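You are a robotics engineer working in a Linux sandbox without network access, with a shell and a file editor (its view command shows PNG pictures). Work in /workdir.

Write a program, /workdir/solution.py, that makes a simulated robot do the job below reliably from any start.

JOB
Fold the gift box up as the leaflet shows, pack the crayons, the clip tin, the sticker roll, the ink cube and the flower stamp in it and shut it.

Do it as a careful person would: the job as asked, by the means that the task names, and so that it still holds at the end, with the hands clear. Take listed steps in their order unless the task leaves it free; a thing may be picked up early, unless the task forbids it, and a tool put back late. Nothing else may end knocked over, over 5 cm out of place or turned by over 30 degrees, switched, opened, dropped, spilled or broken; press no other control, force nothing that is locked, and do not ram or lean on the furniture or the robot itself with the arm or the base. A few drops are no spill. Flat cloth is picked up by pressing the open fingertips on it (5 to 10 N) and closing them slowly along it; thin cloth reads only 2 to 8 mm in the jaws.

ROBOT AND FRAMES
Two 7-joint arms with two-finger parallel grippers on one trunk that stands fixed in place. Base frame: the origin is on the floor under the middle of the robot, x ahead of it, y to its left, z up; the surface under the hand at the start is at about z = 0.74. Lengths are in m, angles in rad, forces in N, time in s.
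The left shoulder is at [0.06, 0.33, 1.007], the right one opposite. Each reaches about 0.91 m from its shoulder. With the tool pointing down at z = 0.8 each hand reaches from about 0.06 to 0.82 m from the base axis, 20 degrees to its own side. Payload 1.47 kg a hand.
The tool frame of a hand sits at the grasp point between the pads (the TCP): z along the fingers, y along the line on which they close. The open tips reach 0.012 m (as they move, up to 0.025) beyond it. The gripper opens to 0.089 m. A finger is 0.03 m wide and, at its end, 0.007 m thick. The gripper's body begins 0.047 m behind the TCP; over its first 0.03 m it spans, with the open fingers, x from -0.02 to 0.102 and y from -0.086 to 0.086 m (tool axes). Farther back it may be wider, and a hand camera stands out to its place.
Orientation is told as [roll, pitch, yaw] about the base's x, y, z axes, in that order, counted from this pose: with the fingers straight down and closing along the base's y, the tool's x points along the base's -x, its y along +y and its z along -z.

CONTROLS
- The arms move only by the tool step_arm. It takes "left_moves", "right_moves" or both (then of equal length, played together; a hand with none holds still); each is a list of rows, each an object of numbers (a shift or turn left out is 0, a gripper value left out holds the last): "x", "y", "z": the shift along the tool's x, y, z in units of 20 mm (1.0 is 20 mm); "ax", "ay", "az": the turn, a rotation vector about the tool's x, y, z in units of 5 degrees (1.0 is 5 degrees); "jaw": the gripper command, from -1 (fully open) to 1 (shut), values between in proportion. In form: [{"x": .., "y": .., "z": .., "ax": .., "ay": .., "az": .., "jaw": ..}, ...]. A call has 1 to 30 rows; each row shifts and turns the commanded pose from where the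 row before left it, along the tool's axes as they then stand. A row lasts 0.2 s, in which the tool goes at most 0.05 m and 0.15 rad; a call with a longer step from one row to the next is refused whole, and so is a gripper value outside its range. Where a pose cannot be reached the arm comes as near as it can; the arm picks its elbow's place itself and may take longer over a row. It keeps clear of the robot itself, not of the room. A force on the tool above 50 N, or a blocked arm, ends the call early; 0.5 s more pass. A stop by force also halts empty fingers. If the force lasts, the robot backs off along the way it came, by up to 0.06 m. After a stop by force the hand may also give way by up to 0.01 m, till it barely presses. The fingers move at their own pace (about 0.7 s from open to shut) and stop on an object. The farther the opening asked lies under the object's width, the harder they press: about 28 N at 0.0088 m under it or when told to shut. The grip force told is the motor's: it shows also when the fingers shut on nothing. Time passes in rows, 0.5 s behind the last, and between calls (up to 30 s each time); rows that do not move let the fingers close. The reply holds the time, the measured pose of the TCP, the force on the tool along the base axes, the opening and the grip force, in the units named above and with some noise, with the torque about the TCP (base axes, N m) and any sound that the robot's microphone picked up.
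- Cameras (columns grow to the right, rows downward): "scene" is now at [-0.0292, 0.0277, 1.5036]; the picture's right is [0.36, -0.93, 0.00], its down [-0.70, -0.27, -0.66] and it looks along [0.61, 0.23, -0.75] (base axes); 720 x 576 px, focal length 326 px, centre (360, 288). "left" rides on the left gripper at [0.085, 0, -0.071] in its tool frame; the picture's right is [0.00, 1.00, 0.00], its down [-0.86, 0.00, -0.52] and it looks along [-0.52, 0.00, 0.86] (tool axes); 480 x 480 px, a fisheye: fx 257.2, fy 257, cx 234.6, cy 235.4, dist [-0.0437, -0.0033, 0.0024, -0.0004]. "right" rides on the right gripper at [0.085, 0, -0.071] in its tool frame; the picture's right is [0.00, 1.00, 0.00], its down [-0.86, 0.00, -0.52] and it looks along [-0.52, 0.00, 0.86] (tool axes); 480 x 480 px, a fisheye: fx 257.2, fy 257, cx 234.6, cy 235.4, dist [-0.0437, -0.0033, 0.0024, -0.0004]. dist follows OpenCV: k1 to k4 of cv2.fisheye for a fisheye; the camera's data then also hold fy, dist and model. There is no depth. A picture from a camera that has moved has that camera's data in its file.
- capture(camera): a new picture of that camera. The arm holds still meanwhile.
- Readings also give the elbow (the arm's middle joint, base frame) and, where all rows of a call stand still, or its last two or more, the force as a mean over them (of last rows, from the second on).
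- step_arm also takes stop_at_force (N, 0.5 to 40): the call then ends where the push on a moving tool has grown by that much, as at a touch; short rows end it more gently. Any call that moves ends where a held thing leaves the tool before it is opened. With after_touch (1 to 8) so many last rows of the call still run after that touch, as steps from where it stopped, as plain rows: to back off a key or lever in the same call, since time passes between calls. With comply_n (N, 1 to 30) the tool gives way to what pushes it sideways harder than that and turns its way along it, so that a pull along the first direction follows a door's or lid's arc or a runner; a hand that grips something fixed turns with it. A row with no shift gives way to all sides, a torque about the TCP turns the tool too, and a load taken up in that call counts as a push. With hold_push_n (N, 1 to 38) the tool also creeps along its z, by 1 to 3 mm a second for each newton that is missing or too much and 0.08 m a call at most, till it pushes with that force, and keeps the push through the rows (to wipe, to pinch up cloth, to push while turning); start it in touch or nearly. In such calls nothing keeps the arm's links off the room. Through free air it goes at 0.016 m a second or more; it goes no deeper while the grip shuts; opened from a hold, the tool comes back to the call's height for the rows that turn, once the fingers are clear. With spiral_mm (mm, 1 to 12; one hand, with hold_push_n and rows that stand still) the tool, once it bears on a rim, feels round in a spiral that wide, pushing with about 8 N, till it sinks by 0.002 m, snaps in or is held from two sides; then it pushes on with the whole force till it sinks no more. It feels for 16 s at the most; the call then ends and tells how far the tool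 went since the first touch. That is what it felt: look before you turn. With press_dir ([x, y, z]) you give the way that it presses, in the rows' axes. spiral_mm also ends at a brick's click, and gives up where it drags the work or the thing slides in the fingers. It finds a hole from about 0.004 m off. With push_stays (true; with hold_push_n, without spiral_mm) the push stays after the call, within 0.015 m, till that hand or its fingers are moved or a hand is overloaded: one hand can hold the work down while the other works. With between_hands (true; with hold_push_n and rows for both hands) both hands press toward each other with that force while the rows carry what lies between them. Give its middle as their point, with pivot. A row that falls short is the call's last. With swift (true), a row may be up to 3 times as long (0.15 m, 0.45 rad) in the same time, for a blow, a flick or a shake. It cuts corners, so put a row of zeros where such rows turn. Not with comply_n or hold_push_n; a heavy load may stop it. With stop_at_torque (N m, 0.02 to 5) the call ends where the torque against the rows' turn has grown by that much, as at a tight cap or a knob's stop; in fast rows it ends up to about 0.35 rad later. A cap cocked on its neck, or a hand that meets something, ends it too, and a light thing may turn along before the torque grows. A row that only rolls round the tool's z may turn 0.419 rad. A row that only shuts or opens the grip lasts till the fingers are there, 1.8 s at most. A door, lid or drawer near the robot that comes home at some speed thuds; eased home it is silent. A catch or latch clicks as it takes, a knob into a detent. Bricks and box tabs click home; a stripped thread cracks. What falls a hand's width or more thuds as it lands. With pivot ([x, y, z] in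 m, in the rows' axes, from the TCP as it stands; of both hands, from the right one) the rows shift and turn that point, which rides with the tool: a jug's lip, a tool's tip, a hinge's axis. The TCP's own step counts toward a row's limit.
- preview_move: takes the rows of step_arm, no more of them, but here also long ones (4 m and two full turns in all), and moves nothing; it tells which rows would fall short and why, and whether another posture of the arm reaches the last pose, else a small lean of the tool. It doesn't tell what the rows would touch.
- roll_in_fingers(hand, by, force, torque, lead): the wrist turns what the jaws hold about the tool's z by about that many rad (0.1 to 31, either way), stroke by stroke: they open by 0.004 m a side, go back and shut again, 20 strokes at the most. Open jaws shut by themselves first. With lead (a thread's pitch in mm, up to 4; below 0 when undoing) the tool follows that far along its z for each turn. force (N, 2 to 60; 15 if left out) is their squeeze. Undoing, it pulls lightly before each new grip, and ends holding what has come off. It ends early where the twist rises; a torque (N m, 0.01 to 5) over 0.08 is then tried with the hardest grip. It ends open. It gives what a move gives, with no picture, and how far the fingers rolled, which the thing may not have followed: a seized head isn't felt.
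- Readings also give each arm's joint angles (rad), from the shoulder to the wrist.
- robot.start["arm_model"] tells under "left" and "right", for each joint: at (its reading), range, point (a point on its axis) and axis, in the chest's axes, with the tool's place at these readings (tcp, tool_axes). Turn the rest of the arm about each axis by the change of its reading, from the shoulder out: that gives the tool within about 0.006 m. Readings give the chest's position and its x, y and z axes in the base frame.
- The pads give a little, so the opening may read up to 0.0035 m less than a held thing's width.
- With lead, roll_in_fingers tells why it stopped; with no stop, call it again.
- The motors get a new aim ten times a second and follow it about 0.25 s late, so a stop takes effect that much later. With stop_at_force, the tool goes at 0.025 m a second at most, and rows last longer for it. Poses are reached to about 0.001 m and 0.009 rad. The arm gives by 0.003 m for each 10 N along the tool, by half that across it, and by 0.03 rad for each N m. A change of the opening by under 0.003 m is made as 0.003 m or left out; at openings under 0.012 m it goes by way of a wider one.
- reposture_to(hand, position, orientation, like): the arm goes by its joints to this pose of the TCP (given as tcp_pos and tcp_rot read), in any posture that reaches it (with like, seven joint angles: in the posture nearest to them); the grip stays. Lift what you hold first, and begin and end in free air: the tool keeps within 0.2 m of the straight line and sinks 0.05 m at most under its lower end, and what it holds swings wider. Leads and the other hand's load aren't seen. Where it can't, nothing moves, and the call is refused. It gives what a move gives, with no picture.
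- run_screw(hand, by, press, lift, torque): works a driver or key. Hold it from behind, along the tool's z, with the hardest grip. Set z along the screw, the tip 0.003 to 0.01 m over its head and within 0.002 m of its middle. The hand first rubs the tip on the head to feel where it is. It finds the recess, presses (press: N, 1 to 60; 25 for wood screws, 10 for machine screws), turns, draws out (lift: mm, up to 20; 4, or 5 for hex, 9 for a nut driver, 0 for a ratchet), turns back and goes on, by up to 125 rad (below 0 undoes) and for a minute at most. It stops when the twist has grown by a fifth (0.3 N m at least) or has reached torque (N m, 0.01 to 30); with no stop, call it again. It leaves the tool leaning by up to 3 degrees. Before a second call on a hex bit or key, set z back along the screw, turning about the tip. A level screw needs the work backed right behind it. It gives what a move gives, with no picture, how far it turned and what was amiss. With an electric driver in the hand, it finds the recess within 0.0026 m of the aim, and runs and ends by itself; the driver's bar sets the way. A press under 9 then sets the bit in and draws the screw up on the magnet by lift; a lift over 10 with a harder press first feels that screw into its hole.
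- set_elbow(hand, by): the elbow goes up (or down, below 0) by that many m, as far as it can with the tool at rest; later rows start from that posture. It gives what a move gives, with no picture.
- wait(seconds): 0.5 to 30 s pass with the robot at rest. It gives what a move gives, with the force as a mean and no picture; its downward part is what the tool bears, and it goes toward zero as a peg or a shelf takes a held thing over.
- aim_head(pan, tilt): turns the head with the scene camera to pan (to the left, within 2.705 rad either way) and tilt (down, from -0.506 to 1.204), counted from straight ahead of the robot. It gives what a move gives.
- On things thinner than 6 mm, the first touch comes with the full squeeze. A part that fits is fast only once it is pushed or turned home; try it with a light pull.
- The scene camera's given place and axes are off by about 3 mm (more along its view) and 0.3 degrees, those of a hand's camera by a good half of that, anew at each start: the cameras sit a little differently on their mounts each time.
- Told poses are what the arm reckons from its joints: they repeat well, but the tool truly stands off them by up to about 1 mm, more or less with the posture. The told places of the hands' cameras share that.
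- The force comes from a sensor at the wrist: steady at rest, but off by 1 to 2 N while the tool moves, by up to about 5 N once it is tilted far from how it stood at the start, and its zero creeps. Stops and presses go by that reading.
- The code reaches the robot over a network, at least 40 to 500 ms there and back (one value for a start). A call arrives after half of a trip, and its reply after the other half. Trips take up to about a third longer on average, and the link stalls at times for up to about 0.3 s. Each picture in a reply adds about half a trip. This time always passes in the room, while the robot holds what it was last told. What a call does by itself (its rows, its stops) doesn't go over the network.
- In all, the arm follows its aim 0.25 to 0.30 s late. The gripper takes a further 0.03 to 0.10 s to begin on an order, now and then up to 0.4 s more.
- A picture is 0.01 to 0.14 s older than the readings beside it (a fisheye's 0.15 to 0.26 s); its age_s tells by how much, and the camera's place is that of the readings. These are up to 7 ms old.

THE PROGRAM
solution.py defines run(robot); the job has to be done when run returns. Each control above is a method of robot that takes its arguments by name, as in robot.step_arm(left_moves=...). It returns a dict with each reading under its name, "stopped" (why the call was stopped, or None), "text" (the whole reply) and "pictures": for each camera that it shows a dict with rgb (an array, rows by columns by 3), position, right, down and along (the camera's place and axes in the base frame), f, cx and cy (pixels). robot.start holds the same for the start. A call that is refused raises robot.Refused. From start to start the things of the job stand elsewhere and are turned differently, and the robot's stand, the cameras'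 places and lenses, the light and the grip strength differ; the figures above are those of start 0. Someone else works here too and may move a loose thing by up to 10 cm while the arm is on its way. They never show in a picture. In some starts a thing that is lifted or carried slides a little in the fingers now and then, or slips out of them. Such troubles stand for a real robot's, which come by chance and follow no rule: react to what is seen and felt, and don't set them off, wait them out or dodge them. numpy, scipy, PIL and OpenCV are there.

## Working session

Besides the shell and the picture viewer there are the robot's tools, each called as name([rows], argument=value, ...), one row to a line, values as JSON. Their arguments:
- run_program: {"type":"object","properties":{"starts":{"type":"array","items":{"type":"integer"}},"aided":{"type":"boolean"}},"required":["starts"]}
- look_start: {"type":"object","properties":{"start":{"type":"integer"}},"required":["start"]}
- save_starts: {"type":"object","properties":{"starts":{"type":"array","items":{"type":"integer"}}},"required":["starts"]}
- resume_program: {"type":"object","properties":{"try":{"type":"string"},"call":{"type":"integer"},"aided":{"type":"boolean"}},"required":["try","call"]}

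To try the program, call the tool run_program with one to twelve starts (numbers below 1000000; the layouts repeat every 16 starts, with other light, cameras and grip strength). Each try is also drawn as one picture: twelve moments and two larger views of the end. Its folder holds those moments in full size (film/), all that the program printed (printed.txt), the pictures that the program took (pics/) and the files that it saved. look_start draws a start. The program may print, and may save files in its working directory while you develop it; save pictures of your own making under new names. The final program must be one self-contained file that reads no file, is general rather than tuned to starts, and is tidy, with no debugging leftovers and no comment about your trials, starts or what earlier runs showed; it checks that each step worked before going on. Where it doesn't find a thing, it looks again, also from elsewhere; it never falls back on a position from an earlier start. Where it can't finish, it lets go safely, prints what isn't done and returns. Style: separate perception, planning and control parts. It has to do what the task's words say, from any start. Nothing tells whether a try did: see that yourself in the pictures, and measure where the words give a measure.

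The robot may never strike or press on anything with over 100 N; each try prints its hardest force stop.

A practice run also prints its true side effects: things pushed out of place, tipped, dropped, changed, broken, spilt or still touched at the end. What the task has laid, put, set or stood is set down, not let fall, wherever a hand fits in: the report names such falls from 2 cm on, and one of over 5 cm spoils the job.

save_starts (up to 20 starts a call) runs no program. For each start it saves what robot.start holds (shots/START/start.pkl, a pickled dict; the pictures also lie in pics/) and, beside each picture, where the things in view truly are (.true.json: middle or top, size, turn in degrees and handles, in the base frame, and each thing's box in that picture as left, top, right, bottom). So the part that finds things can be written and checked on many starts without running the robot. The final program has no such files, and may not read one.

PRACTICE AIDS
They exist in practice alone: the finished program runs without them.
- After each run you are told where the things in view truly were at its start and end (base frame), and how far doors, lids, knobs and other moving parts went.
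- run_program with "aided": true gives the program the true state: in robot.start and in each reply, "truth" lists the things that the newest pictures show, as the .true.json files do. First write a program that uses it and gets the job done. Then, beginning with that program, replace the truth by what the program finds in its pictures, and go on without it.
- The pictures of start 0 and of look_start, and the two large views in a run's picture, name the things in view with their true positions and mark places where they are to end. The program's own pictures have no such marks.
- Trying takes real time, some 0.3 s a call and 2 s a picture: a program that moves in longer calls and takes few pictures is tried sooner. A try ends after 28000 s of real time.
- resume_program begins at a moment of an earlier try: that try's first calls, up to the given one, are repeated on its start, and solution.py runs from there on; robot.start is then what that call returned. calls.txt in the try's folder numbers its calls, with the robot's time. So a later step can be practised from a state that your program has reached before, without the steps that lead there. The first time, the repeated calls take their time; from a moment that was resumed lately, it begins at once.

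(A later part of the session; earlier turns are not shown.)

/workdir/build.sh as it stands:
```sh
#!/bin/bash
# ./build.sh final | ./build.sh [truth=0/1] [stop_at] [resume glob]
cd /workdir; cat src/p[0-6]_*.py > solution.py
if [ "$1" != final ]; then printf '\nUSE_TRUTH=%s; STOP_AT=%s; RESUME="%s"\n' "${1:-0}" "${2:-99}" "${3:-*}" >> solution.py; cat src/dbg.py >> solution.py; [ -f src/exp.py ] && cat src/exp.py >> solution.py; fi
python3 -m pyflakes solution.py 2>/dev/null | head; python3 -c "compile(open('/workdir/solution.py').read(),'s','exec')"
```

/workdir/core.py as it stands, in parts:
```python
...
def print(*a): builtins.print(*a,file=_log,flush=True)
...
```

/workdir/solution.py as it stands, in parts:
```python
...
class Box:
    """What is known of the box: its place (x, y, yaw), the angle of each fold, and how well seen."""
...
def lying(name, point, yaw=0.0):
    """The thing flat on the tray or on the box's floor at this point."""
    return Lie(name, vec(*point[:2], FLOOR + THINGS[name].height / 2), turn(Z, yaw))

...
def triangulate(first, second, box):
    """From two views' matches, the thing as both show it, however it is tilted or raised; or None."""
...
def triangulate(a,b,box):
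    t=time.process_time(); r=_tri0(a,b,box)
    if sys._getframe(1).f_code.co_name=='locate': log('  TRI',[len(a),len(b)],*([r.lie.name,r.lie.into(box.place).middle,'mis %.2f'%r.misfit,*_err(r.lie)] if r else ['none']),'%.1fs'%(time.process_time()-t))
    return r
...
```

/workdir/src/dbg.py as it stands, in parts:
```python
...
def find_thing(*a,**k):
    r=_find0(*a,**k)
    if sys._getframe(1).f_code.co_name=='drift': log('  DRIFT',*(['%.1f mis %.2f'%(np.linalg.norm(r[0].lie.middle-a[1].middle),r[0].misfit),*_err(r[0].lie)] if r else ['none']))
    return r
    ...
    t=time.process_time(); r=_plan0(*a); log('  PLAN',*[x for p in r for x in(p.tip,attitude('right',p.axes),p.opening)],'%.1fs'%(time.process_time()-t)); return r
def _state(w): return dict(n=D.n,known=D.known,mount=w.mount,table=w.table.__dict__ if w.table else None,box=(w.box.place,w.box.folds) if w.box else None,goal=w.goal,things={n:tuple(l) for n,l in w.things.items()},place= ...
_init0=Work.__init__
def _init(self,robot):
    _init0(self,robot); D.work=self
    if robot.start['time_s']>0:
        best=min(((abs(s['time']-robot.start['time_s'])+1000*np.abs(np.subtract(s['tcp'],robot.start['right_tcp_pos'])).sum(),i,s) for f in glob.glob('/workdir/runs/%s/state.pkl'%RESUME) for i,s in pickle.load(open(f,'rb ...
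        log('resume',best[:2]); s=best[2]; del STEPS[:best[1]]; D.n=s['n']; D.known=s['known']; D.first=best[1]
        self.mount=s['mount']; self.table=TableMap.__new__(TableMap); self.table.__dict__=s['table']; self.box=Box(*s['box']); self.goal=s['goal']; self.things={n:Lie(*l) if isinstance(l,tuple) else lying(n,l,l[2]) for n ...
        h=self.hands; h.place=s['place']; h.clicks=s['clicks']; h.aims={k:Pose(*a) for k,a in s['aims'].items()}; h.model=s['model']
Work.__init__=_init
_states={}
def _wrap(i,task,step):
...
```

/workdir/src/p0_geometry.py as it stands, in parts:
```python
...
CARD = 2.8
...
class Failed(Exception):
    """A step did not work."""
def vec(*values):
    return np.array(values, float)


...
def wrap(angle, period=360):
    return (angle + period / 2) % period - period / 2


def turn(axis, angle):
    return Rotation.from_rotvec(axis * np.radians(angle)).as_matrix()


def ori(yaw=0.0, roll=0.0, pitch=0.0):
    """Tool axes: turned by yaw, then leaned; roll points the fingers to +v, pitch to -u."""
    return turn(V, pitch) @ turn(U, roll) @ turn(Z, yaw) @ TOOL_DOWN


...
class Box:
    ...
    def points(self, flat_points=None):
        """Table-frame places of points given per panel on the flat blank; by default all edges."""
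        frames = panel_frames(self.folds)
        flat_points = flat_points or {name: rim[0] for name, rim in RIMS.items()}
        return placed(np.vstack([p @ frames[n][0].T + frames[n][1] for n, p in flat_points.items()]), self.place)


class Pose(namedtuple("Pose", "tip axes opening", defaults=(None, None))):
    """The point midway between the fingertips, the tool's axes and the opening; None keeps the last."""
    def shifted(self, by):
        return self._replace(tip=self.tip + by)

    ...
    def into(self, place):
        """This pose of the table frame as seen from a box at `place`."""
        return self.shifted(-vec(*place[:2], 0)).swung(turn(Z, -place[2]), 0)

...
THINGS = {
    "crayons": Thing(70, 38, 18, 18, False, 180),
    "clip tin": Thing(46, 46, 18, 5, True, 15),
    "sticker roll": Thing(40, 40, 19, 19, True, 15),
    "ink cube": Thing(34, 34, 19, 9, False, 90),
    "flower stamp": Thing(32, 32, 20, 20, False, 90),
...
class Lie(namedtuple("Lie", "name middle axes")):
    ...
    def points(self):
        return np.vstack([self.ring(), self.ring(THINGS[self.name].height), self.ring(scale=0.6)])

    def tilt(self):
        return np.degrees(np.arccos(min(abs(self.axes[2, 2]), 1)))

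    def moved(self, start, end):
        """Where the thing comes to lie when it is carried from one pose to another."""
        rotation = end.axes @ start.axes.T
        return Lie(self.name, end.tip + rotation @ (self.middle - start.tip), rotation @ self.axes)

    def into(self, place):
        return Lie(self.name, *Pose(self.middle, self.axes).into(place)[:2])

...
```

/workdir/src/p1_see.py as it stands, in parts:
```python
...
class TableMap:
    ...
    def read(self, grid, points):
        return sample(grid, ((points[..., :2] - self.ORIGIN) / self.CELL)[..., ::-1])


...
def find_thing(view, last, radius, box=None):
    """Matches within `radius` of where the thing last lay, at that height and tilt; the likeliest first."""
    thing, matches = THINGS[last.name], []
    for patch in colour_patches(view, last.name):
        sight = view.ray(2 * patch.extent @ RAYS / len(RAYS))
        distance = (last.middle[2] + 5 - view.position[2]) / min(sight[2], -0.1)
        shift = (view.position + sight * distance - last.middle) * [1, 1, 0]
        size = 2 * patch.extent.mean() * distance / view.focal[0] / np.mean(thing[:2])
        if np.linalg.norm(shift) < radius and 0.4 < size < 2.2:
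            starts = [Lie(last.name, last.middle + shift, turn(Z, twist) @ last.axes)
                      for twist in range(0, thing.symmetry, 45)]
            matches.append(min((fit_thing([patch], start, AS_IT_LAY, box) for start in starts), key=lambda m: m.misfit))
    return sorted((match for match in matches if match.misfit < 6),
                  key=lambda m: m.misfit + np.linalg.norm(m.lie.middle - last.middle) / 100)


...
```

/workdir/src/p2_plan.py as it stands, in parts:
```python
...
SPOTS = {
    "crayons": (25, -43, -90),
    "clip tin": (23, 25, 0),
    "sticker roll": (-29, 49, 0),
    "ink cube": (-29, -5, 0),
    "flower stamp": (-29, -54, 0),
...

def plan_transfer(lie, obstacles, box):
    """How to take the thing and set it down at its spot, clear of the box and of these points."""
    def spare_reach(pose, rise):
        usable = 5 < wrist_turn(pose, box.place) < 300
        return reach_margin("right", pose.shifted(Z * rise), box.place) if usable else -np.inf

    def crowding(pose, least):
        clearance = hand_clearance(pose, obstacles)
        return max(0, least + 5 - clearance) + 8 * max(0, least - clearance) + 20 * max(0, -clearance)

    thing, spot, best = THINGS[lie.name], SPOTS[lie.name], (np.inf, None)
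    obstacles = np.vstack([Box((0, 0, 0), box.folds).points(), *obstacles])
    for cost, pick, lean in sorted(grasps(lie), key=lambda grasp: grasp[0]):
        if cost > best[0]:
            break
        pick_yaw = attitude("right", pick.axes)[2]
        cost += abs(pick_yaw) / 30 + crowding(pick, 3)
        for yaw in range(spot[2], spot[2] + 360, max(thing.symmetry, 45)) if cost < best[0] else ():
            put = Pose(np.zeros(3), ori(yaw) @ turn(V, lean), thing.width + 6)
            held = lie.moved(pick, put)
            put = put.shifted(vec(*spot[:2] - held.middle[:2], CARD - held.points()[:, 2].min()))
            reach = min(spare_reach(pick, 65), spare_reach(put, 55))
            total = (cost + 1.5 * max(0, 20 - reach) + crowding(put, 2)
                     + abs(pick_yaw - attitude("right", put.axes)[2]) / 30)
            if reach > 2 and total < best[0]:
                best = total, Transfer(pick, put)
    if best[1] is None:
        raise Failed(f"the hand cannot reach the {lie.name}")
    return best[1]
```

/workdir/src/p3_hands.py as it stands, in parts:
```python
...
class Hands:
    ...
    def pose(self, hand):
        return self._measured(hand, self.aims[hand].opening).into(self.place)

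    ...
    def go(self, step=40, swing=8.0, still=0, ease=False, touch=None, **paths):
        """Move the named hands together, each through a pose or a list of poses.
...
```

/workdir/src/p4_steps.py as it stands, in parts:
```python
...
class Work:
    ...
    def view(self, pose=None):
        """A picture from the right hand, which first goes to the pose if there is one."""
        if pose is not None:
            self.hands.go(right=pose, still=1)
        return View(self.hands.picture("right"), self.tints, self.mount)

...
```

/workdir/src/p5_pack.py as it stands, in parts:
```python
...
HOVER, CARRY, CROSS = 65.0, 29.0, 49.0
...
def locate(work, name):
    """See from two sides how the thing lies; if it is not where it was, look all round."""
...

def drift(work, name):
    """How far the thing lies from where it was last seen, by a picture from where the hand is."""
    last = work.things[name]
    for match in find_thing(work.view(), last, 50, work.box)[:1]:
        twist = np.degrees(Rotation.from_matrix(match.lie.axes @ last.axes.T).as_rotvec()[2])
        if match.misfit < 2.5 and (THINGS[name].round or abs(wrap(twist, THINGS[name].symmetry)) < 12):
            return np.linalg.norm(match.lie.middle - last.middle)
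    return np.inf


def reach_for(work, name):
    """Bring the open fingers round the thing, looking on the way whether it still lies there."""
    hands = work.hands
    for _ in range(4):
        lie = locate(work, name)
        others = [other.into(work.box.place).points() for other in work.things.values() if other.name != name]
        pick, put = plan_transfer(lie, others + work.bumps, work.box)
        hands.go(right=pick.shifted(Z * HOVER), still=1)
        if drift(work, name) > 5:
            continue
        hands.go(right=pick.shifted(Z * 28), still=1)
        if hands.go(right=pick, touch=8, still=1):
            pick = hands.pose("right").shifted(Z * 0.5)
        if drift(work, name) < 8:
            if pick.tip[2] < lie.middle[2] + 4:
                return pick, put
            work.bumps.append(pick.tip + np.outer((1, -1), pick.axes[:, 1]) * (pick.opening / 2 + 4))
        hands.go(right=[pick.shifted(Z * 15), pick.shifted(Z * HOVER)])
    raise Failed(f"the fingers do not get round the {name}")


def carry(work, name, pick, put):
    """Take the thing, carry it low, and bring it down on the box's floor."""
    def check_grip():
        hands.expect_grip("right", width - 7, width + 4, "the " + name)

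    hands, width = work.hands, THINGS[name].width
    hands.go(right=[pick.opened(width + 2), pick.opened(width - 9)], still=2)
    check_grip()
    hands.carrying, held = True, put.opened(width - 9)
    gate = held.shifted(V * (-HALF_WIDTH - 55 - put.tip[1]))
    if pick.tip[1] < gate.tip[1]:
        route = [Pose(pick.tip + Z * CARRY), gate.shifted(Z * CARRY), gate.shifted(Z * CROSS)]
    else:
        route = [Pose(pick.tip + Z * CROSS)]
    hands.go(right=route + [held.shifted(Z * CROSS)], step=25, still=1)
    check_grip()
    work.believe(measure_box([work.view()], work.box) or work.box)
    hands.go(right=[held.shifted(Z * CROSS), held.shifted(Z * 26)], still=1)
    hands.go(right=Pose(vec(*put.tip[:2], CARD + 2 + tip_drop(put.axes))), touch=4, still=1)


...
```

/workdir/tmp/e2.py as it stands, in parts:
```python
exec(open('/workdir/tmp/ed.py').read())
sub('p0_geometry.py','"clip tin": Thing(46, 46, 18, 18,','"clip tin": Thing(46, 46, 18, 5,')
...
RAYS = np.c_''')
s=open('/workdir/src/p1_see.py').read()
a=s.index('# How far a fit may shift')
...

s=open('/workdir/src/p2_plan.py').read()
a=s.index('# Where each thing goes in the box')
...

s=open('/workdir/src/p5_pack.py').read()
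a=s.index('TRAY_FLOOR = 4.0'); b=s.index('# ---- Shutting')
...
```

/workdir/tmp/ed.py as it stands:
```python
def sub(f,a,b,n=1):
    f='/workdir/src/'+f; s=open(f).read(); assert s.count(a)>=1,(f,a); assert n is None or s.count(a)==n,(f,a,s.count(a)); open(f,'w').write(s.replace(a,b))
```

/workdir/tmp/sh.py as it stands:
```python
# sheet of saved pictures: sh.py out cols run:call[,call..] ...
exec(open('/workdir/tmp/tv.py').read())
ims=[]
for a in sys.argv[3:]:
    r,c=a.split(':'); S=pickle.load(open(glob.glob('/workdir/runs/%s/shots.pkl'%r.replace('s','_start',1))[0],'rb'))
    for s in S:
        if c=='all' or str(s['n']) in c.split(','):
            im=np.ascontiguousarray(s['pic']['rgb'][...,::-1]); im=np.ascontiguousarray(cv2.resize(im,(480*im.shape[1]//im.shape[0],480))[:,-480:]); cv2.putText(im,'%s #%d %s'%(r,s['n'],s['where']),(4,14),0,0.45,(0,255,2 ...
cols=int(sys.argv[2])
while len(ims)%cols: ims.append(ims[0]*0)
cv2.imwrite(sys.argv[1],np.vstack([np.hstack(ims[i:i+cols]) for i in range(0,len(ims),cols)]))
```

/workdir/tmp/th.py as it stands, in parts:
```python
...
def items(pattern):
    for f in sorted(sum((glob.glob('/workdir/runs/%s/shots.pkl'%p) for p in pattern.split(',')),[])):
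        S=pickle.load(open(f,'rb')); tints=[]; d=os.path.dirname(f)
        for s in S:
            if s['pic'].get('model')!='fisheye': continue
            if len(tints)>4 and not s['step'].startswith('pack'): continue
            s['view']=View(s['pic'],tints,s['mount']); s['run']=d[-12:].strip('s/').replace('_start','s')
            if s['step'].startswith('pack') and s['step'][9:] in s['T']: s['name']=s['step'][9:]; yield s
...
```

resume_program(try="064_start66", call=190, aided=true)

```text
start 66: the program ran to its end; ended at 799 s after 245 calls; force stops 0; side effects: none; picture: runs/065_start66/film.png
truly, at the start (base frame, m): gift box middle [0.474, 0.124, 0.741], turned -68.0 degrees; crayons middle [0.373, -0.141, 0.753], turned 94.0 degrees; gift box inside top [0.476, 0.125, 0.743], turned -68.0 degrees; clip tin middle [0.528, -0.165, 0.753], turned 108.0 degrees; sticker roll middle [0.441, -0.086, 0.753], turned 98.0 degrees; ink cube middle [0.515, -0.076, 0.753], turned 92.0 degrees; flower stamp middle [0.453, -0.175, 0.754], turned 106.0 degrees; gift box front wall middle [0.388, 0.089, 0.741], turned to -0.0 degrees (shut 90.0, open 0.0); gift box wall top middle [0.365, 0.08, 0.741], turned to -0.0 degrees (shut 90.0, open 0.0); cream goods tray middle [0.447, -0.131, 0.745], turned 98.0 degrees; gift box left side middle [0.432, 0.229, 0.741], turned to 0.0 degrees (shut 90.0, open 0.0); gift box inner wall middle [0.342, 0.071, 0.741], turned to 0.0 degrees (shut 90.0, open 0.0); gift box back wall middle [0.561, 0.159, 0.741], turned to -0.0 degrees (shut 90.0, open 0.0); gift box left front ear middle [0.343, 0.193, 0.741], turned to -0.0 degrees (shut 90.0, open 0.0); gift box right side middle [0.517,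 0.019, 0.741], turned to 0.0 degrees (shut 90.0, open 0.0); gift box right front ear middle [0.428, -0.016, 0.741], turned to -0.0 degrees (shut 90.0, open 0.0)
truly, at the end (base frame, m): gift box middle [0.414, 0.107, 0.741], turned -82.0 degrees; crayons middle [0.453, 0.042, 0.775], turned 98.0 degrees; gift box inside top [0.416, 0.108, 0.743], turned -82.0 degrees; clip tin middle [0.528, -0.165, 0.753], turned 108.0 degrees; sticker roll middle [0.441, -0.086, 0.753], turned 98.0 degrees; ink cube middle [0.515, -0.076, 0.753], turned 92.0 degrees; flower stamp middle [0.453, -0.175, 0.754], turned 106.0 degrees; gift box right side middle [0.426, 0.016, 0.763], turned to 89.6 degrees (shut 90.0, open 0.0); gift box left side middle [0.402, 0.198, 0.763], turned to 89.4 degrees (shut 90.0, open 0.0); gift box right front ear middle [0.355, 0.034, 0.763], turned to 89.5 degrees (shut 90.0, open 0.0); gift box right back ear middle [0.493, 0.05, 0.763], turned to 84.1 degrees (shut 90.0, open 0.0); gift box right lid wing middle [0.582, 0.042, 0.816], turned to 88.5 degrees (shut 90.0, open 0.0); gift box left front ear middle [0.338, 0.162, 0.763], turned to 89.5 degrees (shut 90.0, open 0.0); cream goods tray middle [0.447, -0.131, 0.745], turned 98.0 degrees; gift box left back ear middle [0.474, 0.183, 0.763], turned to 86.1 degrees (shut 90.0, open 0.0); gift box wall top middle [0.346, 0.098, 0.785], turned to 84.5 degrees (shut 90.0, open 0.0)
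truly, parts that move: gift box front wall turns from 90 (shut) to 0 (open) degrees: -0 at the start, -0 to 90.6 on the way, 89.3 at the end; gift box wall top turns from 90 (shut) to 0 (open) degrees: -0 at the start, -0 to 98 on the way, 84.5 at the end; gift box left side turns from 90 (shut) to 0 (open) degrees: 0 at the start, -0.1 to 158.1 on the way, 89.4 at the end; gift box inner wall turns from 90 (shut) to 0 (open) degrees: 0 at the start, 0 to 106.6 on the way, 94.5 at the end; gift box back wall turns from 90 (shut) to 0 (open) degrees: -0 at the start, -0 to 84.3 on the way, 32.7 at the end; gift box left front ear turns from 90 (shut) to 0 (open) degrees: -0 at the start, -69.6 to 158.4 on the way, 89.5 at the end; gift box right side turns from 90 (shut) to 0 (open) degrees: 0 at the start, -0.1 to 155.3 on the way, 89.6 at the end; gift box right front ear turns from 90 (shut) to 0 (open) degrees: -0 at the start, -59.6 to 158.3 on the way, 89.5 at the end
Trouble while trying to pack the crayons: the fingers do not get round the crayons.
Trouble while trying to pack the crayons: the fingers do not get round the crayons.
Trouble while trying to pack the crayons: the box is not to be seen.
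Trouble while trying to pack the crayons: the fingers do not get round the crayons.
Trouble while trying to pack the crayons: the fingers do not get round the crayons.
Not done: pack the crayons; pack the clip tin; pack the sticker roll; pack the ink cube; pack the flower stamp; shut the lid.
```

```bash
cd /workdir; head -48 runs/065_start66/log.txt | cut -c1-170; grep -B8 -A3 "LOOK FAILED" runs/065_start66/log.txt | cut -c1-150
```

```text
resume (np.float64(114.79999999999995), 7)
== STEP 7 pack the crayons from call 181 t=423
#182 locate<reach_for |r 266.6,-192.5,186.2 F -0.2,-0.5,0.2 o88.7 |  1,23 y8 t0
    drift right [166.6 129.3  36.3]
#184 locate<reach_for |r 266.5,-192.5,186.5 F -0.1,0.2,0.9 o88.7 |  1,23 y8 t0
    drift right [166.5 129.2  36.5]
  TRI [0, 0] none 0.0s
#186 locate<reach_for |r 138.4,-186.7,172.7 F -0.3,-0.4,0.7 o88.7 |  1,23 y8 t0
    drift right [138.4  53.2  22.8]
#188 locate<reach_for |r 138.6,-187.3,172.3 F -0.0,-0.3,0.8 o88.7 |  1,23 y8 t0
    drift right [138.6  52.6  22.4]
  TRI [0, 0] none 0.0s
#190 locate<reach_for |r 59.1,-83.9,177.8 F -0.2,-0.5,0.7 o88.7 |  1,23 y8 t0
    drift right [59.1 26.1 27.9]
#192 locate<reach_for |r 59.3,-84.0,178.3 F -0.1,-0.7,0.5 o88.7 |  1,23 y8 t0
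    drift right [59.3 26.  28.4]
  TRI [1, 2] crayons [ 39.4 -42.6  28.7] mis 0.58 err [-0.2  0.1 -6.3] yaw -1 tilt 51/48 0.3s
#194 reposture<set_right_elbow |  1,23 y8 t0
  PLAN [ 38.3 -30.7  28.6] [-20.9  -1.9 -84.7] 56 [ 25.  -31.   36.3] [-21.  -0. -90.] 44 0.1s
#195 reach_for<pack |r 38.4,-31.1,93.2 F -0.1,0.0,0.8 o55.6 |  1,23 y8 t0
  DRIFT 2.7 mis 0.81 err [ 0.2 -1.4 -4.1] yaw -1 tilt 51/48
#197 reach_for<pack |r 38.7,-30.8,55.9 F 0.1,-0.4,0.4 o55.6 |  1,23 y8 t0
#198 reach_for<pack |r 39.5,-28.8,32.9 F -0.5,0.1,0.7 o55.6 |  1,23 y8 t0
    !! stopped in row 2 (right hand): the force on the tool changed by as much as was asked; the commanded pose now lies on the row's line, as far along as the tool got
  DRIFT 7.3 mis 0.49 err [1.5 1.2 0.7] yaw -3 tilt 51/49
#200 reach_for<pack |r 40.5,-29.6,98.9 F -0.3,0.1,0.9 o55.6 |  1,23 y8 t0
#201 locate<reach_for |r 40.3,-43.0,150.9 F -0.2,0.0,0.6 o88.7 |  1,23 y8 t0
#203 locate<reach_for |r 39.7,-42.9,150.3 F -0.1,-0.3,0.8 o88.7 |  1,23 y8 t0
  TRI [2, 2] crayons [ 40.  -43.2  27.4] mis 0.50 err [ 0.5 -0.4 -7.6] yaw -0 tilt 50/49 0.6s
#205 reposture<set_right_elbow |  1,23 y8 t0
  PLAN [ 41.  -50.8  36.6] [-29.1  -4.  -82.1] 56 [ 25.  -55.   11.7] [ 21.   0. -90.] 44 0.0s
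#206 reach_for<pack |r 41.2,-51.0,101.6 F -0.1,-0.1,0.5 o56.0 |  1,23 y8 t0
  DRIFT 4.2 mis 0.47 err [ 1.  -3.8 -5.1] yaw -0 tilt 50/49
#208 reach_for<pack |r 41.2,-50.9,64.7 F 0.1,-0.0,0.3 o56.0 |  1,23 y8 t0
#209 reach_for<pack |r 41.0,-50.2,37.9 F -0.2,-0.4,4.4 o56.0 |  1,23 y8 t0
  DRIFT 8.4 mis 2.02 err [ 2.3  3.6 -0.5] yaw -4 tilt 49/49
#211 reach_for<pack |r 40.5,-51.3,101.7 F -0.0,-0.6,0.7 o56.0 |  1,23 y8 t0
#212 locate<reach_for |r 40.0,-43.7,150.4 F -0.4,-0.6,0.7 o88.4 |  1,23 y8 t0
#214 locate<reach_for |r 40.5,-42.8,149.7 F -0.6,-0.4,0.6 o88.4 |  1,23 y8 t0
  TRI [2, 2] crayons [ 39.9 -43.7  27.9] mis 0.46 err [ 0.4 -1.  -7.1] yaw -0 tilt 50/49 0.6s
#216 reposture<set_right_elbow |  1,23 y8 t0
  PLAN [ 40.9 -51.4  37. ] [-28.9  -3.6 -82.5] 56 [ 25.  -55.   11.7] [ 21.   0. -90.] 44 0.0s
#217 reach_for<pack |r 41.0,-51.7,101.3 F 0.3,-0.4,0.7 o55.6 |  1,23 y8 t0
  DRIFT 3.2 mis 0.43 err [ 1.  -3.2 -5. ] yaw -0 tilt 50/49
#219 reach_for<pack |r 41.0,-51.7,64.6 F 0.2,-0.2,0.9 o55.6 |  1,23 y8 t0
#220 reach_for<pack |r 41.0,-51.3,38.5 F -0.4,-0.5,4.4 o55.6 |  1,23 y8 t0
  DRIFT 8.5 mis 1.95 err [ 2.5  3.7 -0.3] yaw -4 tilt 49/49
#222 reach_for<pack |r 40.6,-51.3,102.1 F 0.4,0.3,0.7 o55.6 |  1,23 y8 t0
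```

```bash
cd /workdir; python3 - <<'E'
exec(open('/workdir/tmp/ed.py').read())
sub('dbg.py',"h.aims={k:Pose(*a) for k,a in s['aims'].items()}; h.model=s['model']","h.model=s['model']\n        if best[0]<3: h.aims={k:Pose(*a) for k,a in s['aims'].items()}\n        else: self.hands.go(right=Pose(h.pose('right').tip))")
sub('dbg.py',"for i,s in pickle.load(open(f,'rb')).items()),","for i,s in pickle.load(open(f,'rb')).items() if s['time']<robot.start['time_s']+3),")
sub('dbg.py',"if k not in('hands','mount','scene','table','box','goal','things')","if k not in('hands','mount','scene','table','box','goal','things','bumps')")
sub('p2_plan.py','''def plan_transfer(''','''def settled(put, lie, pick):
    """`put` shifted so that the thing, taken at `pick`, stands on the box's floor at its spot."""
    held = lie.moved(pick, put)
    return put.shifted(vec(*SPOTS[lie.name][:2] - held.middle[:2], CARD - held.points()[:, 2].min()))


def plan_transfer(''')
sub('p2_plan.py','''            put = Pose(np.zeros(3), ori(yaw) @ turn(V, lean), thing.width + 6)
            held = lie.moved(pick, put)
            put = put.shifted(vec(*spot[:2] - held.middle[:2], CARD - held.points()[:, 2].min()))
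''','''            put = settled(Pose(np.zeros(3), ori(yaw) @ turn(V, lean), thing.width + 6), lie, pick)
''')
s=open('/workdir/src/p5_pack.py').read()
a=s.index('def drift('); b=s.index('def carry(')
s=s[:a]+'''def drift(work, name):
    """By a picture from where the hand is, the thing's shift from where it was last seen; huge if it has turned."""
    last = work.things[name]
    for match in find_thing(work.view(), last, 50, work.box)[:1]:
        twist = np.degrees(Rotation.from_matrix(match.lie.axes @ last.axes.T).as_rotvec()[2])
        if match.misfit < 3 and (THINGS[name].round or abs(wrap(twist, THINGS[name].symmetry)) < 12):
            return turn(Z, -work.box.place[2]) @ (match.lie.middle - last.middle)
    return np.full(3, np.inf)


def reach_for(work, name):
    """Bring the open fingers round the thing, looking on the way whether it still lies there."""
    hands = work.hands
    for _ in range(4):
        lie = locate(work, name)
        others = [other.into(work.box.place).points() for other in work.things.values() if other.name != name]
        pick, put = plan_transfer(lie, others + work.bumps, work.box)
        hands.go(right=pick.shifted(Z * HOVER), still=1)
        if np.linalg.norm(drift(work, name)) > 5 + lie.tilt() / 8:
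            continue
        hands.go(right=pick.shifted(Z * 28), still=1)
        if hands.go(right=pick, touch=8, still=1):
            pick = hands.pose("right").shifted(Z * 0.5)
        along = pick.axes[:, 0] @ (shift := drift(work, name))
        if np.linalg.norm(shift) < 10 + lie.tilt() / 8:
            if pick.tip[2] < lie.middle[2] + 4 + lie.tilt() / 6:
                return pick, settled(put, lie, pick.shifted(-pick.axes[:, 0] * along * (abs(along) > 4)))
            work.bumps.append(pick.tip + np.outer((1, -1), pick.axes[:, 1]) * (pick.opening / 2 + 4))
        hands.go(right=[pick.shifted(Z * 15), pick.shifted(Z * HOVER)])
    raise Failed(f"the fingers do not get round the {name}")


'''+s[b:]
s=s.replace("return np.full(3, np.inf)","return Z * 1000")
open('/workdir/src/p5_pack.py','w').write(s)
E
./build.sh 0 12 '064_start66'
```

```text
(no output)
```

resume_program(try="064_start66", call=190, aided=true)

```text
start 66: the program ran to its end; ended at 845 s after 271 calls; force stops 0; side effects: none; picture: runs/066_start66/film.png
truly, at the start (base frame, m): gift box middle [0.474, 0.124, 0.741], turned -68.0 degrees; crayons middle [0.373, -0.141, 0.753], turned 94.0 degrees; gift box inside top [0.476, 0.125, 0.743], turned -68.0 degrees; clip tin middle [0.528, -0.165, 0.753], turned 108.0 degrees; sticker roll middle [0.441, -0.086, 0.753], turned 98.0 degrees; ink cube middle [0.515, -0.076, 0.753], turned 92.0 degrees; flower stamp middle [0.453, -0.175, 0.754], turned 106.0 degrees; gift box front wall middle [0.388, 0.089, 0.741], turned to -0.0 degrees (shut 90.0, open 0.0); gift box wall top middle [0.365, 0.08, 0.741], turned to -0.0 degrees (shut 90.0, open 0.0); cream goods tray middle [0.447, -0.131, 0.745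], turned 98.0 degrees; gift box left side middle [0.432, 0.229, 0.741], turned to 0.0 degrees (shut 90.0, open 0.0); gift box inner wall middle [0.342, 0.071, 0.741], turned to 0.0 degrees (shut 90.0, open 0.0); gift box back wall middle [0.561, 0.159, 0.741], turned to -0.0 degrees (shut 90.0, open 0.0); gift box left front ear middle [0.343, 0.193, 0.741], turned to -0.0 degrees (shut 90.0, open 0.0); gift box right side middle [0.517, 0.019, 0.741], turned to 0.0 degrees (shut 90.0, open 0.0); gift box right front ear middle [0.428, -0.016, 0.741], turned to -0.0 degrees (shut 90.0, open 0.0)
truly, at the end (base frame, m): gift box middle [0.414, 0.108, 0.741], turned -82.0 degrees; crayons middle [0.453, 0.042, 0.775], turned 98.0 degrees; gift box inside top [0.416, 0.108, 0.743], turned -82.0 degrees; clip tin middle [0.528, -0.165, 0.753], turned 108.0 degrees; sticker roll middle [0.441, -0.086, 0.753], turned 98.0 degrees; ink cube middle [0.515, -0.076, 0.753], turned 92.0 degrees; flower stamp middle [0.453, -0.175, 0.754], turned 106.0 degrees; gift box left side middle [0.402, 0.199, 0.763], turned to 89.4 degrees (shut 90.0, open 0.0); gift box right side middle [0.426, 0.017, 0.763], turned to 89.7 degrees (shut 90.0, open 0.0); gift box right lid wing middle [0.581, 0.042, 0.817], turned to 88.5 degrees (shut 90.0, open 0.0); gift box right back ear middle [0.493, 0.051, 0.763], turned to 84.3 degrees (shut 90.0, open 0.0); cream goods tray middle [0.447, -0.131, 0.745], turned 98.0 degrees; gift box left back ear middle [0.474, 0.184, 0.763], turned to 86.1 degrees (shut 90.0, open 0.0); gift box wall top middle [0.346, 0.099, 0.785], turned to 84.5 degrees (shut 90.0, open 0.0); gift box left lid wing middle [0.557, 0.215, 0.817], turned to 90.9 degrees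 (shut 90.0, open 0.0); gift box inner wall middle [0.35, 0.099, 0.764], turned to 94.5 degrees (shut 90.0, open 0.0)
truly, parts that move: gift box front wall turns from 90 (shut) to 0 (open) degrees: -0 at the start, -0 to 89.3 on the way, 89.3 at the end; gift box wall top turns from 90 (shut) to 0 (open) degrees: -0 at the start, -0 to 84.5 on the way, 84.5 at the end; gift box left side turns from 90 (shut) to 0 (open) degrees: 0 at the start, 0 to 89.4 on the way, 89.4 at the end; gift box inner wall turns from 90 (shut) to 0 (open) degrees: 0 at the start, 0 to 94.5 on the way, 94.5 at the end; gift box back wall turns from 90 (shut) to 0 (open) degrees: -0 at the start, -0 to 39.4 on the way, 33.5 at the end; gift box left front ear turns from 90 (shut) to 0 (open) degrees: -0 at the start, -0 to -0 on the way, -0 at the end; gift box right side turns from 90 (shut) to 0 (open) degrees: 0 at the start, 0 to 89.7 on the way, 89.7 at the end; gift box right front ear turns from 90 (shut) to 0 (open) degrees: -0 at the start, -0 to -0 on the way, -0 at the end
Trouble while trying to pack the crayons: the fingers do not get round the crayons.
Trouble while trying to pack the crayons: the fingers do not get round the crayons.
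Trouble while trying to pack the crayons: the fingers do not get round the crayons.
Trouble while trying to pack the crayons: the fingers do not get round the crayons.
Trouble while trying to pack the crayons: the fingers do not get round the crayons.
Not done: pack the crayons; pack the clip tin; pack the sticker roll; pack the ink cube; pack the flower stamp; shut the lid.
```

```bash
cd /workdir; head -36 runs/066_start66/log.txt | cut -c1-150; python3 - <<'E'
import pickle
S=pickle.load(open('/workdir/runs/066_start66/shots.pkl','rb')); print([(s['n'],s['where'][:5]) for s in S][:12], S[0]['folds'])
E
python3 tmp/sh.py tmp/s.png 4 066s66:167,169,172,175,178,180,183,186
```

```text
resume (np.float64(140.0), 7)
#166 _init<<module> |r 1.1,-149.3,199.8 F -0.3,-0.5,0.8 o88.7 | I=94 SL=89 SR=89 T=84 eLB=86 eRB=85 wL=91 wR=88 box -2,-2 y-1 t0
== STEP 7 pack the crayons from call 166 t=423
#167 locate<reach_for |r -83.9,-245.4,148.8 F -0.0,-0.1,0.8 o88.7 |  -2,-2 y-1 t0
#169 locate<reach_for |r -83.7,-245.3,148.9 F -0.5,-0.2,0.9 o88.7 |  -2,-2 y-1 t0
  TRI [0, 1] none 0.0s
#171 locate<reach_for |r 38.5,-49.9,148.5 F -0.7,-0.5,0.6 o88.7 |  -2,-2 y-1 t0
#173 locate<reach_for |r 38.6,-50.2,148.9 F -0.2,-0.2,0.9 o88.7 |  -2,-2 y-1 t0
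  TRI [2, 2] crayons [ 26.3 -75.5  31.8] mis 0.51 err [-0.1 -2.3 -3.2] yaw -0 tilt 49/48 0.6s
#175 reposture<set_right_elbow |  -2,-2 y-1 t0
  PLAN [ 26.3 -76.7  29.1] [-24.5  -0.1 -90.6] 48 [ 25.  -43.   22.6] [  0.  -0. -90.] 44 0.0s
#176 reach_for<pack |r 26.7,-77.2,94.0 F -0.1,0.1,0.7 o48.1 |  -2,-2 y-1 t0
  DRIFT 2.0 mis 0.75 err [ 0.3 -2.3 -1.2] yaw -0 tilt 50/48
#178 reach_for<pack |r 25.6,-76.1,56.8 F -0.1,-0.3,0.4 o48.1 |  -2,-2 y-1 t0
#179 reach_for<pack |r 26.5,-76.5,29.2 F -0.0,-0.2,0.7 o48.1 |  -2,-2 y-1 t0
  DRIFT 7.3 mis 0.74 err [ 0.6 -1.1  4. ] yaw -3 tilt 49/48
#181 reach_for<pack |r 26.4,-76.9,93.9 F 0.2,-0.3,0.9 o48.1 |  -2,-2 y-1 t0
#182 locate<reach_for |r 26.6,-75.2,150.2 F -0.2,-0.3,1.3 o88.7 |  -2,-2 y-1 t0
#184 locate<reach_for |r 26.2,-75.1,149.1 F 0.1,-0.2,0.7 o88.7 |  -2,-2 y-1 t0
  TRI [2, 2] crayons [ 26.9 -75.2  34.2] mis 0.52 err [ 0.5 -1.9 -0.8] yaw 0 tilt 49/48 0.6s
#186 reposture<set_right_elbow |  -2,-2 y-1 t0
  PLAN [ 26.9 -76.4  31.4] [-24.7   0.1 -90.4] 48 [ 25.  -43.   22.6] [  0.  -0. -90.] 44 0.0s
#187 reach_for<pack |r 26.9,-76.9,96.0 F -0.3,-0.4,0.5 o47.5 |  -2,-2 y-1 t0
  DRIFT 3.1 mis 1.21 err [-0.6  0.6  0.7] yaw 0 tilt 50/48
#189 reach_for<pack |r 27.2,-77.3,58.8 F -0.2,-0.3,0.5 o47.2 |  -2,-2 y-1 t0
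#190 reach_for<pack |r 26.7,-76.8,31.0 F 0.0,-0.4,0.8 o47.2 |  -2,-2 y-1 t0
  DRIFT 12.3 mis 0.87 err [0.9 7.  7.6] yaw -5 tilt 49/48
#192 reach_for<pack |r 26.6,-76.9,95.3 F -0.2,-0.6,0.4 o47.2 |  -2,-2 y-1 t0
#193 locate<reach_for |r 27.1,-75.2,150.2 F -0.3,-0.4,0.9 o88.7 |  -2,-2 y-1 t0
#195 locate<reach_for |r 26.8,-75.0,149.7 F -0.2,-0.1,0.6 o88.7 |  -2,-2 y-1 t0
  TRI [2, 2] crayons [ 26.4 -75.1  33.8] mis 0.55 err [-0.1 -1.9 -1.2] yaw -0 tilt 50/48 0.6s
#197 reposture<set_right_elbow |  -2,-2 y-1 t0
  PLAN [ 26.4 -76.3  31.1] [-24.8   0.1 -90.6] 56 [ 25.  -43.   22.7] [  0.  -0. -90.] 44 0.0s
#198 reach_for<pack |r 26.4,-76.2,96.2 F 0.2,-0.3,0.6 o56.0 |  -2,-2 y-1 t0
  DRIFT 2.1 mis 1.06 err [-0.  -0.7  0.5] yaw -1 tilt 50/48
#200 reach_for<pack |r 26.5,-76.1,58.7 F -0.5,-0.4,0.3 o56.0 |  -2,-2 y-1 t0
[(168, 'locat'), (170, 'locat'), (172, 'locat'), (174, 'locat'), (177, 'drift'), (180, 'drift'), (183, 'locat'), (185, 'locat'), (188, 'drift'), (191, 'drift'), (194, 'locat'), (196, 'locat')] {'left side': 89, 'right side': 89, 'left front ear': 89, 'left back ear': 89, 'right front ear': 89, 'right back ear': 89, 'rim': 85, 'inner': 95, 'front': np.float64(87.53948690143123), 'back': np.float64(40.06242637854503), 'tuck': np.float64(56.09323410843776), 'left wing': np.float64(93.23136004578683), 'right wing': np.float64(87.33216209373228)}
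```

View /workdir/tmp/s.png

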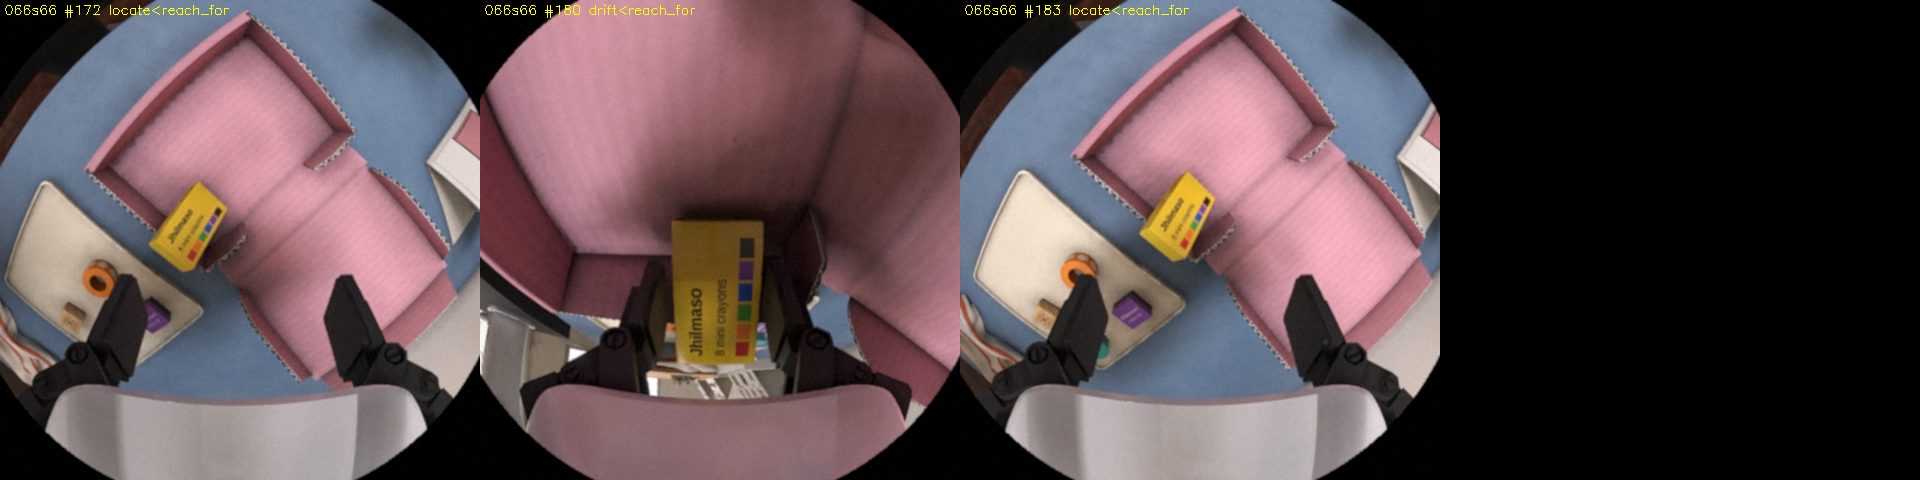

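```bash
cd /workdir; cat > tmp/t1.py <<'E'
exec(open('/workdir/tmp/tf.py').read().rsplit("if __name__",1)[0])
S={s['n']:s for s in items('066*66')}
box=Box(S[172]['place'],S[172]['folds']); g=lying('crayons',np.array(S[172]['T']['crayons']['centre'])*1000)
b=triangulate(*[find_thing(S[n]['view'],g,200,box) for n in(172,174)],box); print(b.lie.middle,b.lie.axes)
for n in (177,180):
  for m in find_thing(S[n]['view'],b.lie,50,box): print(n,m.misfit,m.lie.middle,np.degrees(Rotation.from_matrix(m.lie.axes@b.lie.axes.T).as_rotvec()))
E
python3 tmp/t1.py; grep -n "along = " -B3 -A8 solution.py
```

```text
[452.9  39.7  31.7] [[-0.1 -1.  -0.1]
 [ 0.6 -0.1  0.7]
 [-0.8 -0.   0.7]]
177 0.7347153860525055 [453.3  39.6  33.7] [-0.4 -0.1 -0.1]
177 1.1206698754320814 [453.4  39.1  33.5] [-0.5  0.   0. ]
180 0.7294588322577172 [453.6  40.8  38.9] [ 14.4 -23.7  20.9]
180 0.9879198027665773 [453.5  44.4  39.4] [ 13.8 -24.   19.3]
679-def reach_margin(hand, pose, place):
680-    """By how much the arm's length allows this pose."""
681-    offset, axis = wrist_offset(hand, pose, place)
682:    along = (offset * axis).sum(-1)
683-    distance = np.hypot(np.sqrt((offset ** 2).sum(-1) - along ** 2) - WRIST_ASIDE, along)
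684-    return np.minimum(ARM_STRETCHED - distance, distance - ARM_FOLDED)
685-
686-
687-def wrist_turn(pose, place):
688-    """How far the right arm's last joint is turned from its lower end in this pose."""
689-    offset, _ = wrist_offset("right", pose, place)
690-    return np.degrees(np.arctan2(offset[..., 1], offset[..., 0])) - attitude("right", pose.axes)[2] - place[..., 2]
--
1570-        hands.go(right=pick.shifted(Z * 28), still=1)
1571-        if hands.go(right=pick, touch=8, still=1):
1572-            pick = hands.pose("right").shifted(Z * 0.5)
1573:        along = pick.axes[:, 0] @ (shift := drift(work, name))
1574-        if np.linalg.norm(shift) < 10 + lie.tilt() / 8:
1575-            if pick.tip[2] < lie.middle[2] + 4 + lie.tilt() / 6:
1576-                return pick, settled(put, lie, pick.shifted(-pick.axes[:, 0] * along * (abs(along) > 4)))
1577-            work.bumps.append(pick.tip + np.outer((1, -1), pick.axes[:, 1]) * (pick.opening / 2 + 4))
1578-        hands.go(right=[pick.shifted(Z * 15), pick.shifted(Z * HOVER)])
1579-    raise Failed(f"the fingers do not get round the {name}")
1580-
1581-
```

```bash
cd /workdir; python3 - <<'E'
exec(open('/workdir/tmp/ed.py').read())
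sub('p1_see.py','turn(Z, twist) @ last.axes','last.axes @ turn(Z, twist)')
sub('p5_pack.py','Rotation.from_matrix(match.lie.axes @ last.axes.T)','Rotation.from_matrix(last.axes.T @ match.lie.axes)')
E
python3 tmp/t1.py;  ./build.sh 0 12 '064_start66'
```

```text
[452.9  39.7  31.7] [[-0.1 -1.  -0.1]
 [ 0.6 -0.1  0.7]
 [-0.8 -0.   0.7]]
177 0.7347153860525055 [453.3  39.6  33.7] [-0.4 -0.1 -0.1]
177 1.1206698754320814 [453.4  39.1  33.5] [-0.5  0.   0. ]
180 0.9854075313835595 [452.3  44.8  40. ] [ 0.5 -0.5 -0.5]
180 3.231763951872862 [452.5  40.8  39.1] [ 0.7 -0.5 -0.2]
```

resume_program(try="064_start66", call=190, aided=true)

```text
start 66: the program ran to its end; ended at 902 s after 298 calls; force stops 0; side effects: none; picture: runs/067_start66/film.png
truly, at the start (base frame, m): gift box middle [0.474, 0.124, 0.741], turned -68.0 degrees; crayons middle [0.373, -0.141, 0.753], turned 94.0 degrees; gift box inside top [0.476, 0.125, 0.743], turned -68.0 degrees; clip tin middle [0.528, -0.165, 0.753], turned 108.0 degrees; sticker roll middle [0.441, -0.086, 0.753], turned 98.0 degrees; ink cube middle [0.515, -0.076, 0.753], turned 92.0 degrees; flower stamp middle [0.453, -0.175, 0.754], turned 106.0 degrees; gift box front wall middle [0.388, 0.089, 0.741], turned to -0.0 degrees (shut 90.0, open 0.0); gift box wall top middle [0.365, 0.08, 0.741], turned to -0.0 degrees (shut 90.0, open 0.0); cream goods tray middle [0.447, -0.131, 0.745], turned 98.0 degrees; gift box left side middle [0.432, 0.229, 0.741], turned to 0.0 degrees (shut 90.0, open 0.0); gift box inner wall middle [0.342, 0.071, 0.741], turned to 0.0 degrees (shut 90.0, open 0.0); gift box back wall middle [0.561, 0.159, 0.741], turned to -0.0 degrees (shut 90.0, open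 0.0); gift box left front ear middle [0.343, 0.193, 0.741], turned to -0.0 degrees (shut 90.0, open 0.0); gift box right side middle [0.517, 0.019, 0.741], turned to 0.0 degrees (shut 90.0, open 0.0); gift box right front ear middle [0.428, -0.016, 0.741], turned to -0.0 degrees (shut 90.0, open 0.0)
truly, at the end (base frame, m): gift box middle [0.414, 0.108, 0.741], turned -82.0 degrees; crayons middle [0.448, 0.058, 0.752], turned 97.0 degrees; gift box inside top [0.416, 0.109, 0.743], turned -82.0 degrees; clip tin middle [0.435, 0.134, 0.752], turned 100.0 degrees; sticker roll middle [0.441, -0.086, 0.753], turned 98.0 degrees; ink cube middle [0.515, -0.076, 0.753], turned 92.0 degrees; flower stamp middle [0.453, -0.175, 0.754], turned 106.0 degrees; gift box left side middle [0.402, 0.199, 0.763], turned to 89.4 degrees (shut 90.0, open 0.0); gift box right side middle [0.426, 0.017, 0.763], turned to 88.8 degrees (shut 90.0, open 0.0); gift box right lid wing middle [0.573, 0.041, 0.825], turned to 88.5 degrees (shut 90.0, open 0.0); gift box right back ear middle [0.493, 0.051, 0.763], turned to 85.1 degrees (shut 90.0, open 0.0); cream goods tray middle [0.447, -0.131, 0.745], turned 98.0 degrees; gift box left back ear middle [0.475, 0.184, 0.763], turned to 86.1 degrees (shut 90.0, open 0.0); gift box left lid wing middle [0.55, 0.214, 0.825], turned to 90.9 degrees (shut 90.0, open 0.0); gift box wall top middle [0.346, 0.099, 0.785], turned to 84.5 degrees (shut 90.0, open 0.0); gift box inner wall middle [0.35, 0.1, 0.764], turned to 94.5 degrees (shut 90.0, open 0.0)
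truly, parts that move: gift box front wall turns from 90 (shut) to 0 (open) degrees: -0 at the start, -0 to 89.3 on the way, 89.3 at the end; gift box wall top turns from 90 (shut) to 0 (open) degrees: -0 at the start, -0 to 84.5 on the way, 84.5 at the end; gift box left side turns from 90 (shut) to 0 (open) degrees: 0 at the start, 0 to 89.4 on the way, 89.4 at the end; gift box inner wall turns from 90 (shut) to 0 (open) degrees: 0 at the start, 0 to 94.5 on the way, 94.5 at the end; gift box back wall turns from 90 (shut) to 0 (open) degrees: -0 at the start, -0 to 39.4 on the way, 39.1 at the end; gift box left front ear turns from 90 (shut) to 0 (open) degrees: -0 at the start, -0 to 89.5 on the way, 89.5 at the end; gift box right side turns from 90 (shut) to 0 (open) degrees: 0 at the start, 0 to 88.8 on the way, 88.8 at the end; gift box right front ear turns from 90 (shut) to 0 (open) degrees: -0 at the start, -0 to -0 on the way, -0 at the end
Trouble while trying to pack the clip tin: the clip tin did not come to lie flat at the right place.
Trouble while trying to pack the clip tin: the fingers do not get round the clip tin.
Trouble while trying to pack the clip tin: the fingers do not get round the clip tin.
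Trouble while trying to pack the clip tin: the fingers do not get round the clip tin.
Trouble while trying to pack the clip tin: the fingers do not get round the clip tin.
Not done: pack the clip tin; pack the sticker roll; pack the ink cube; pack the flower stamp; shut the lid.
```

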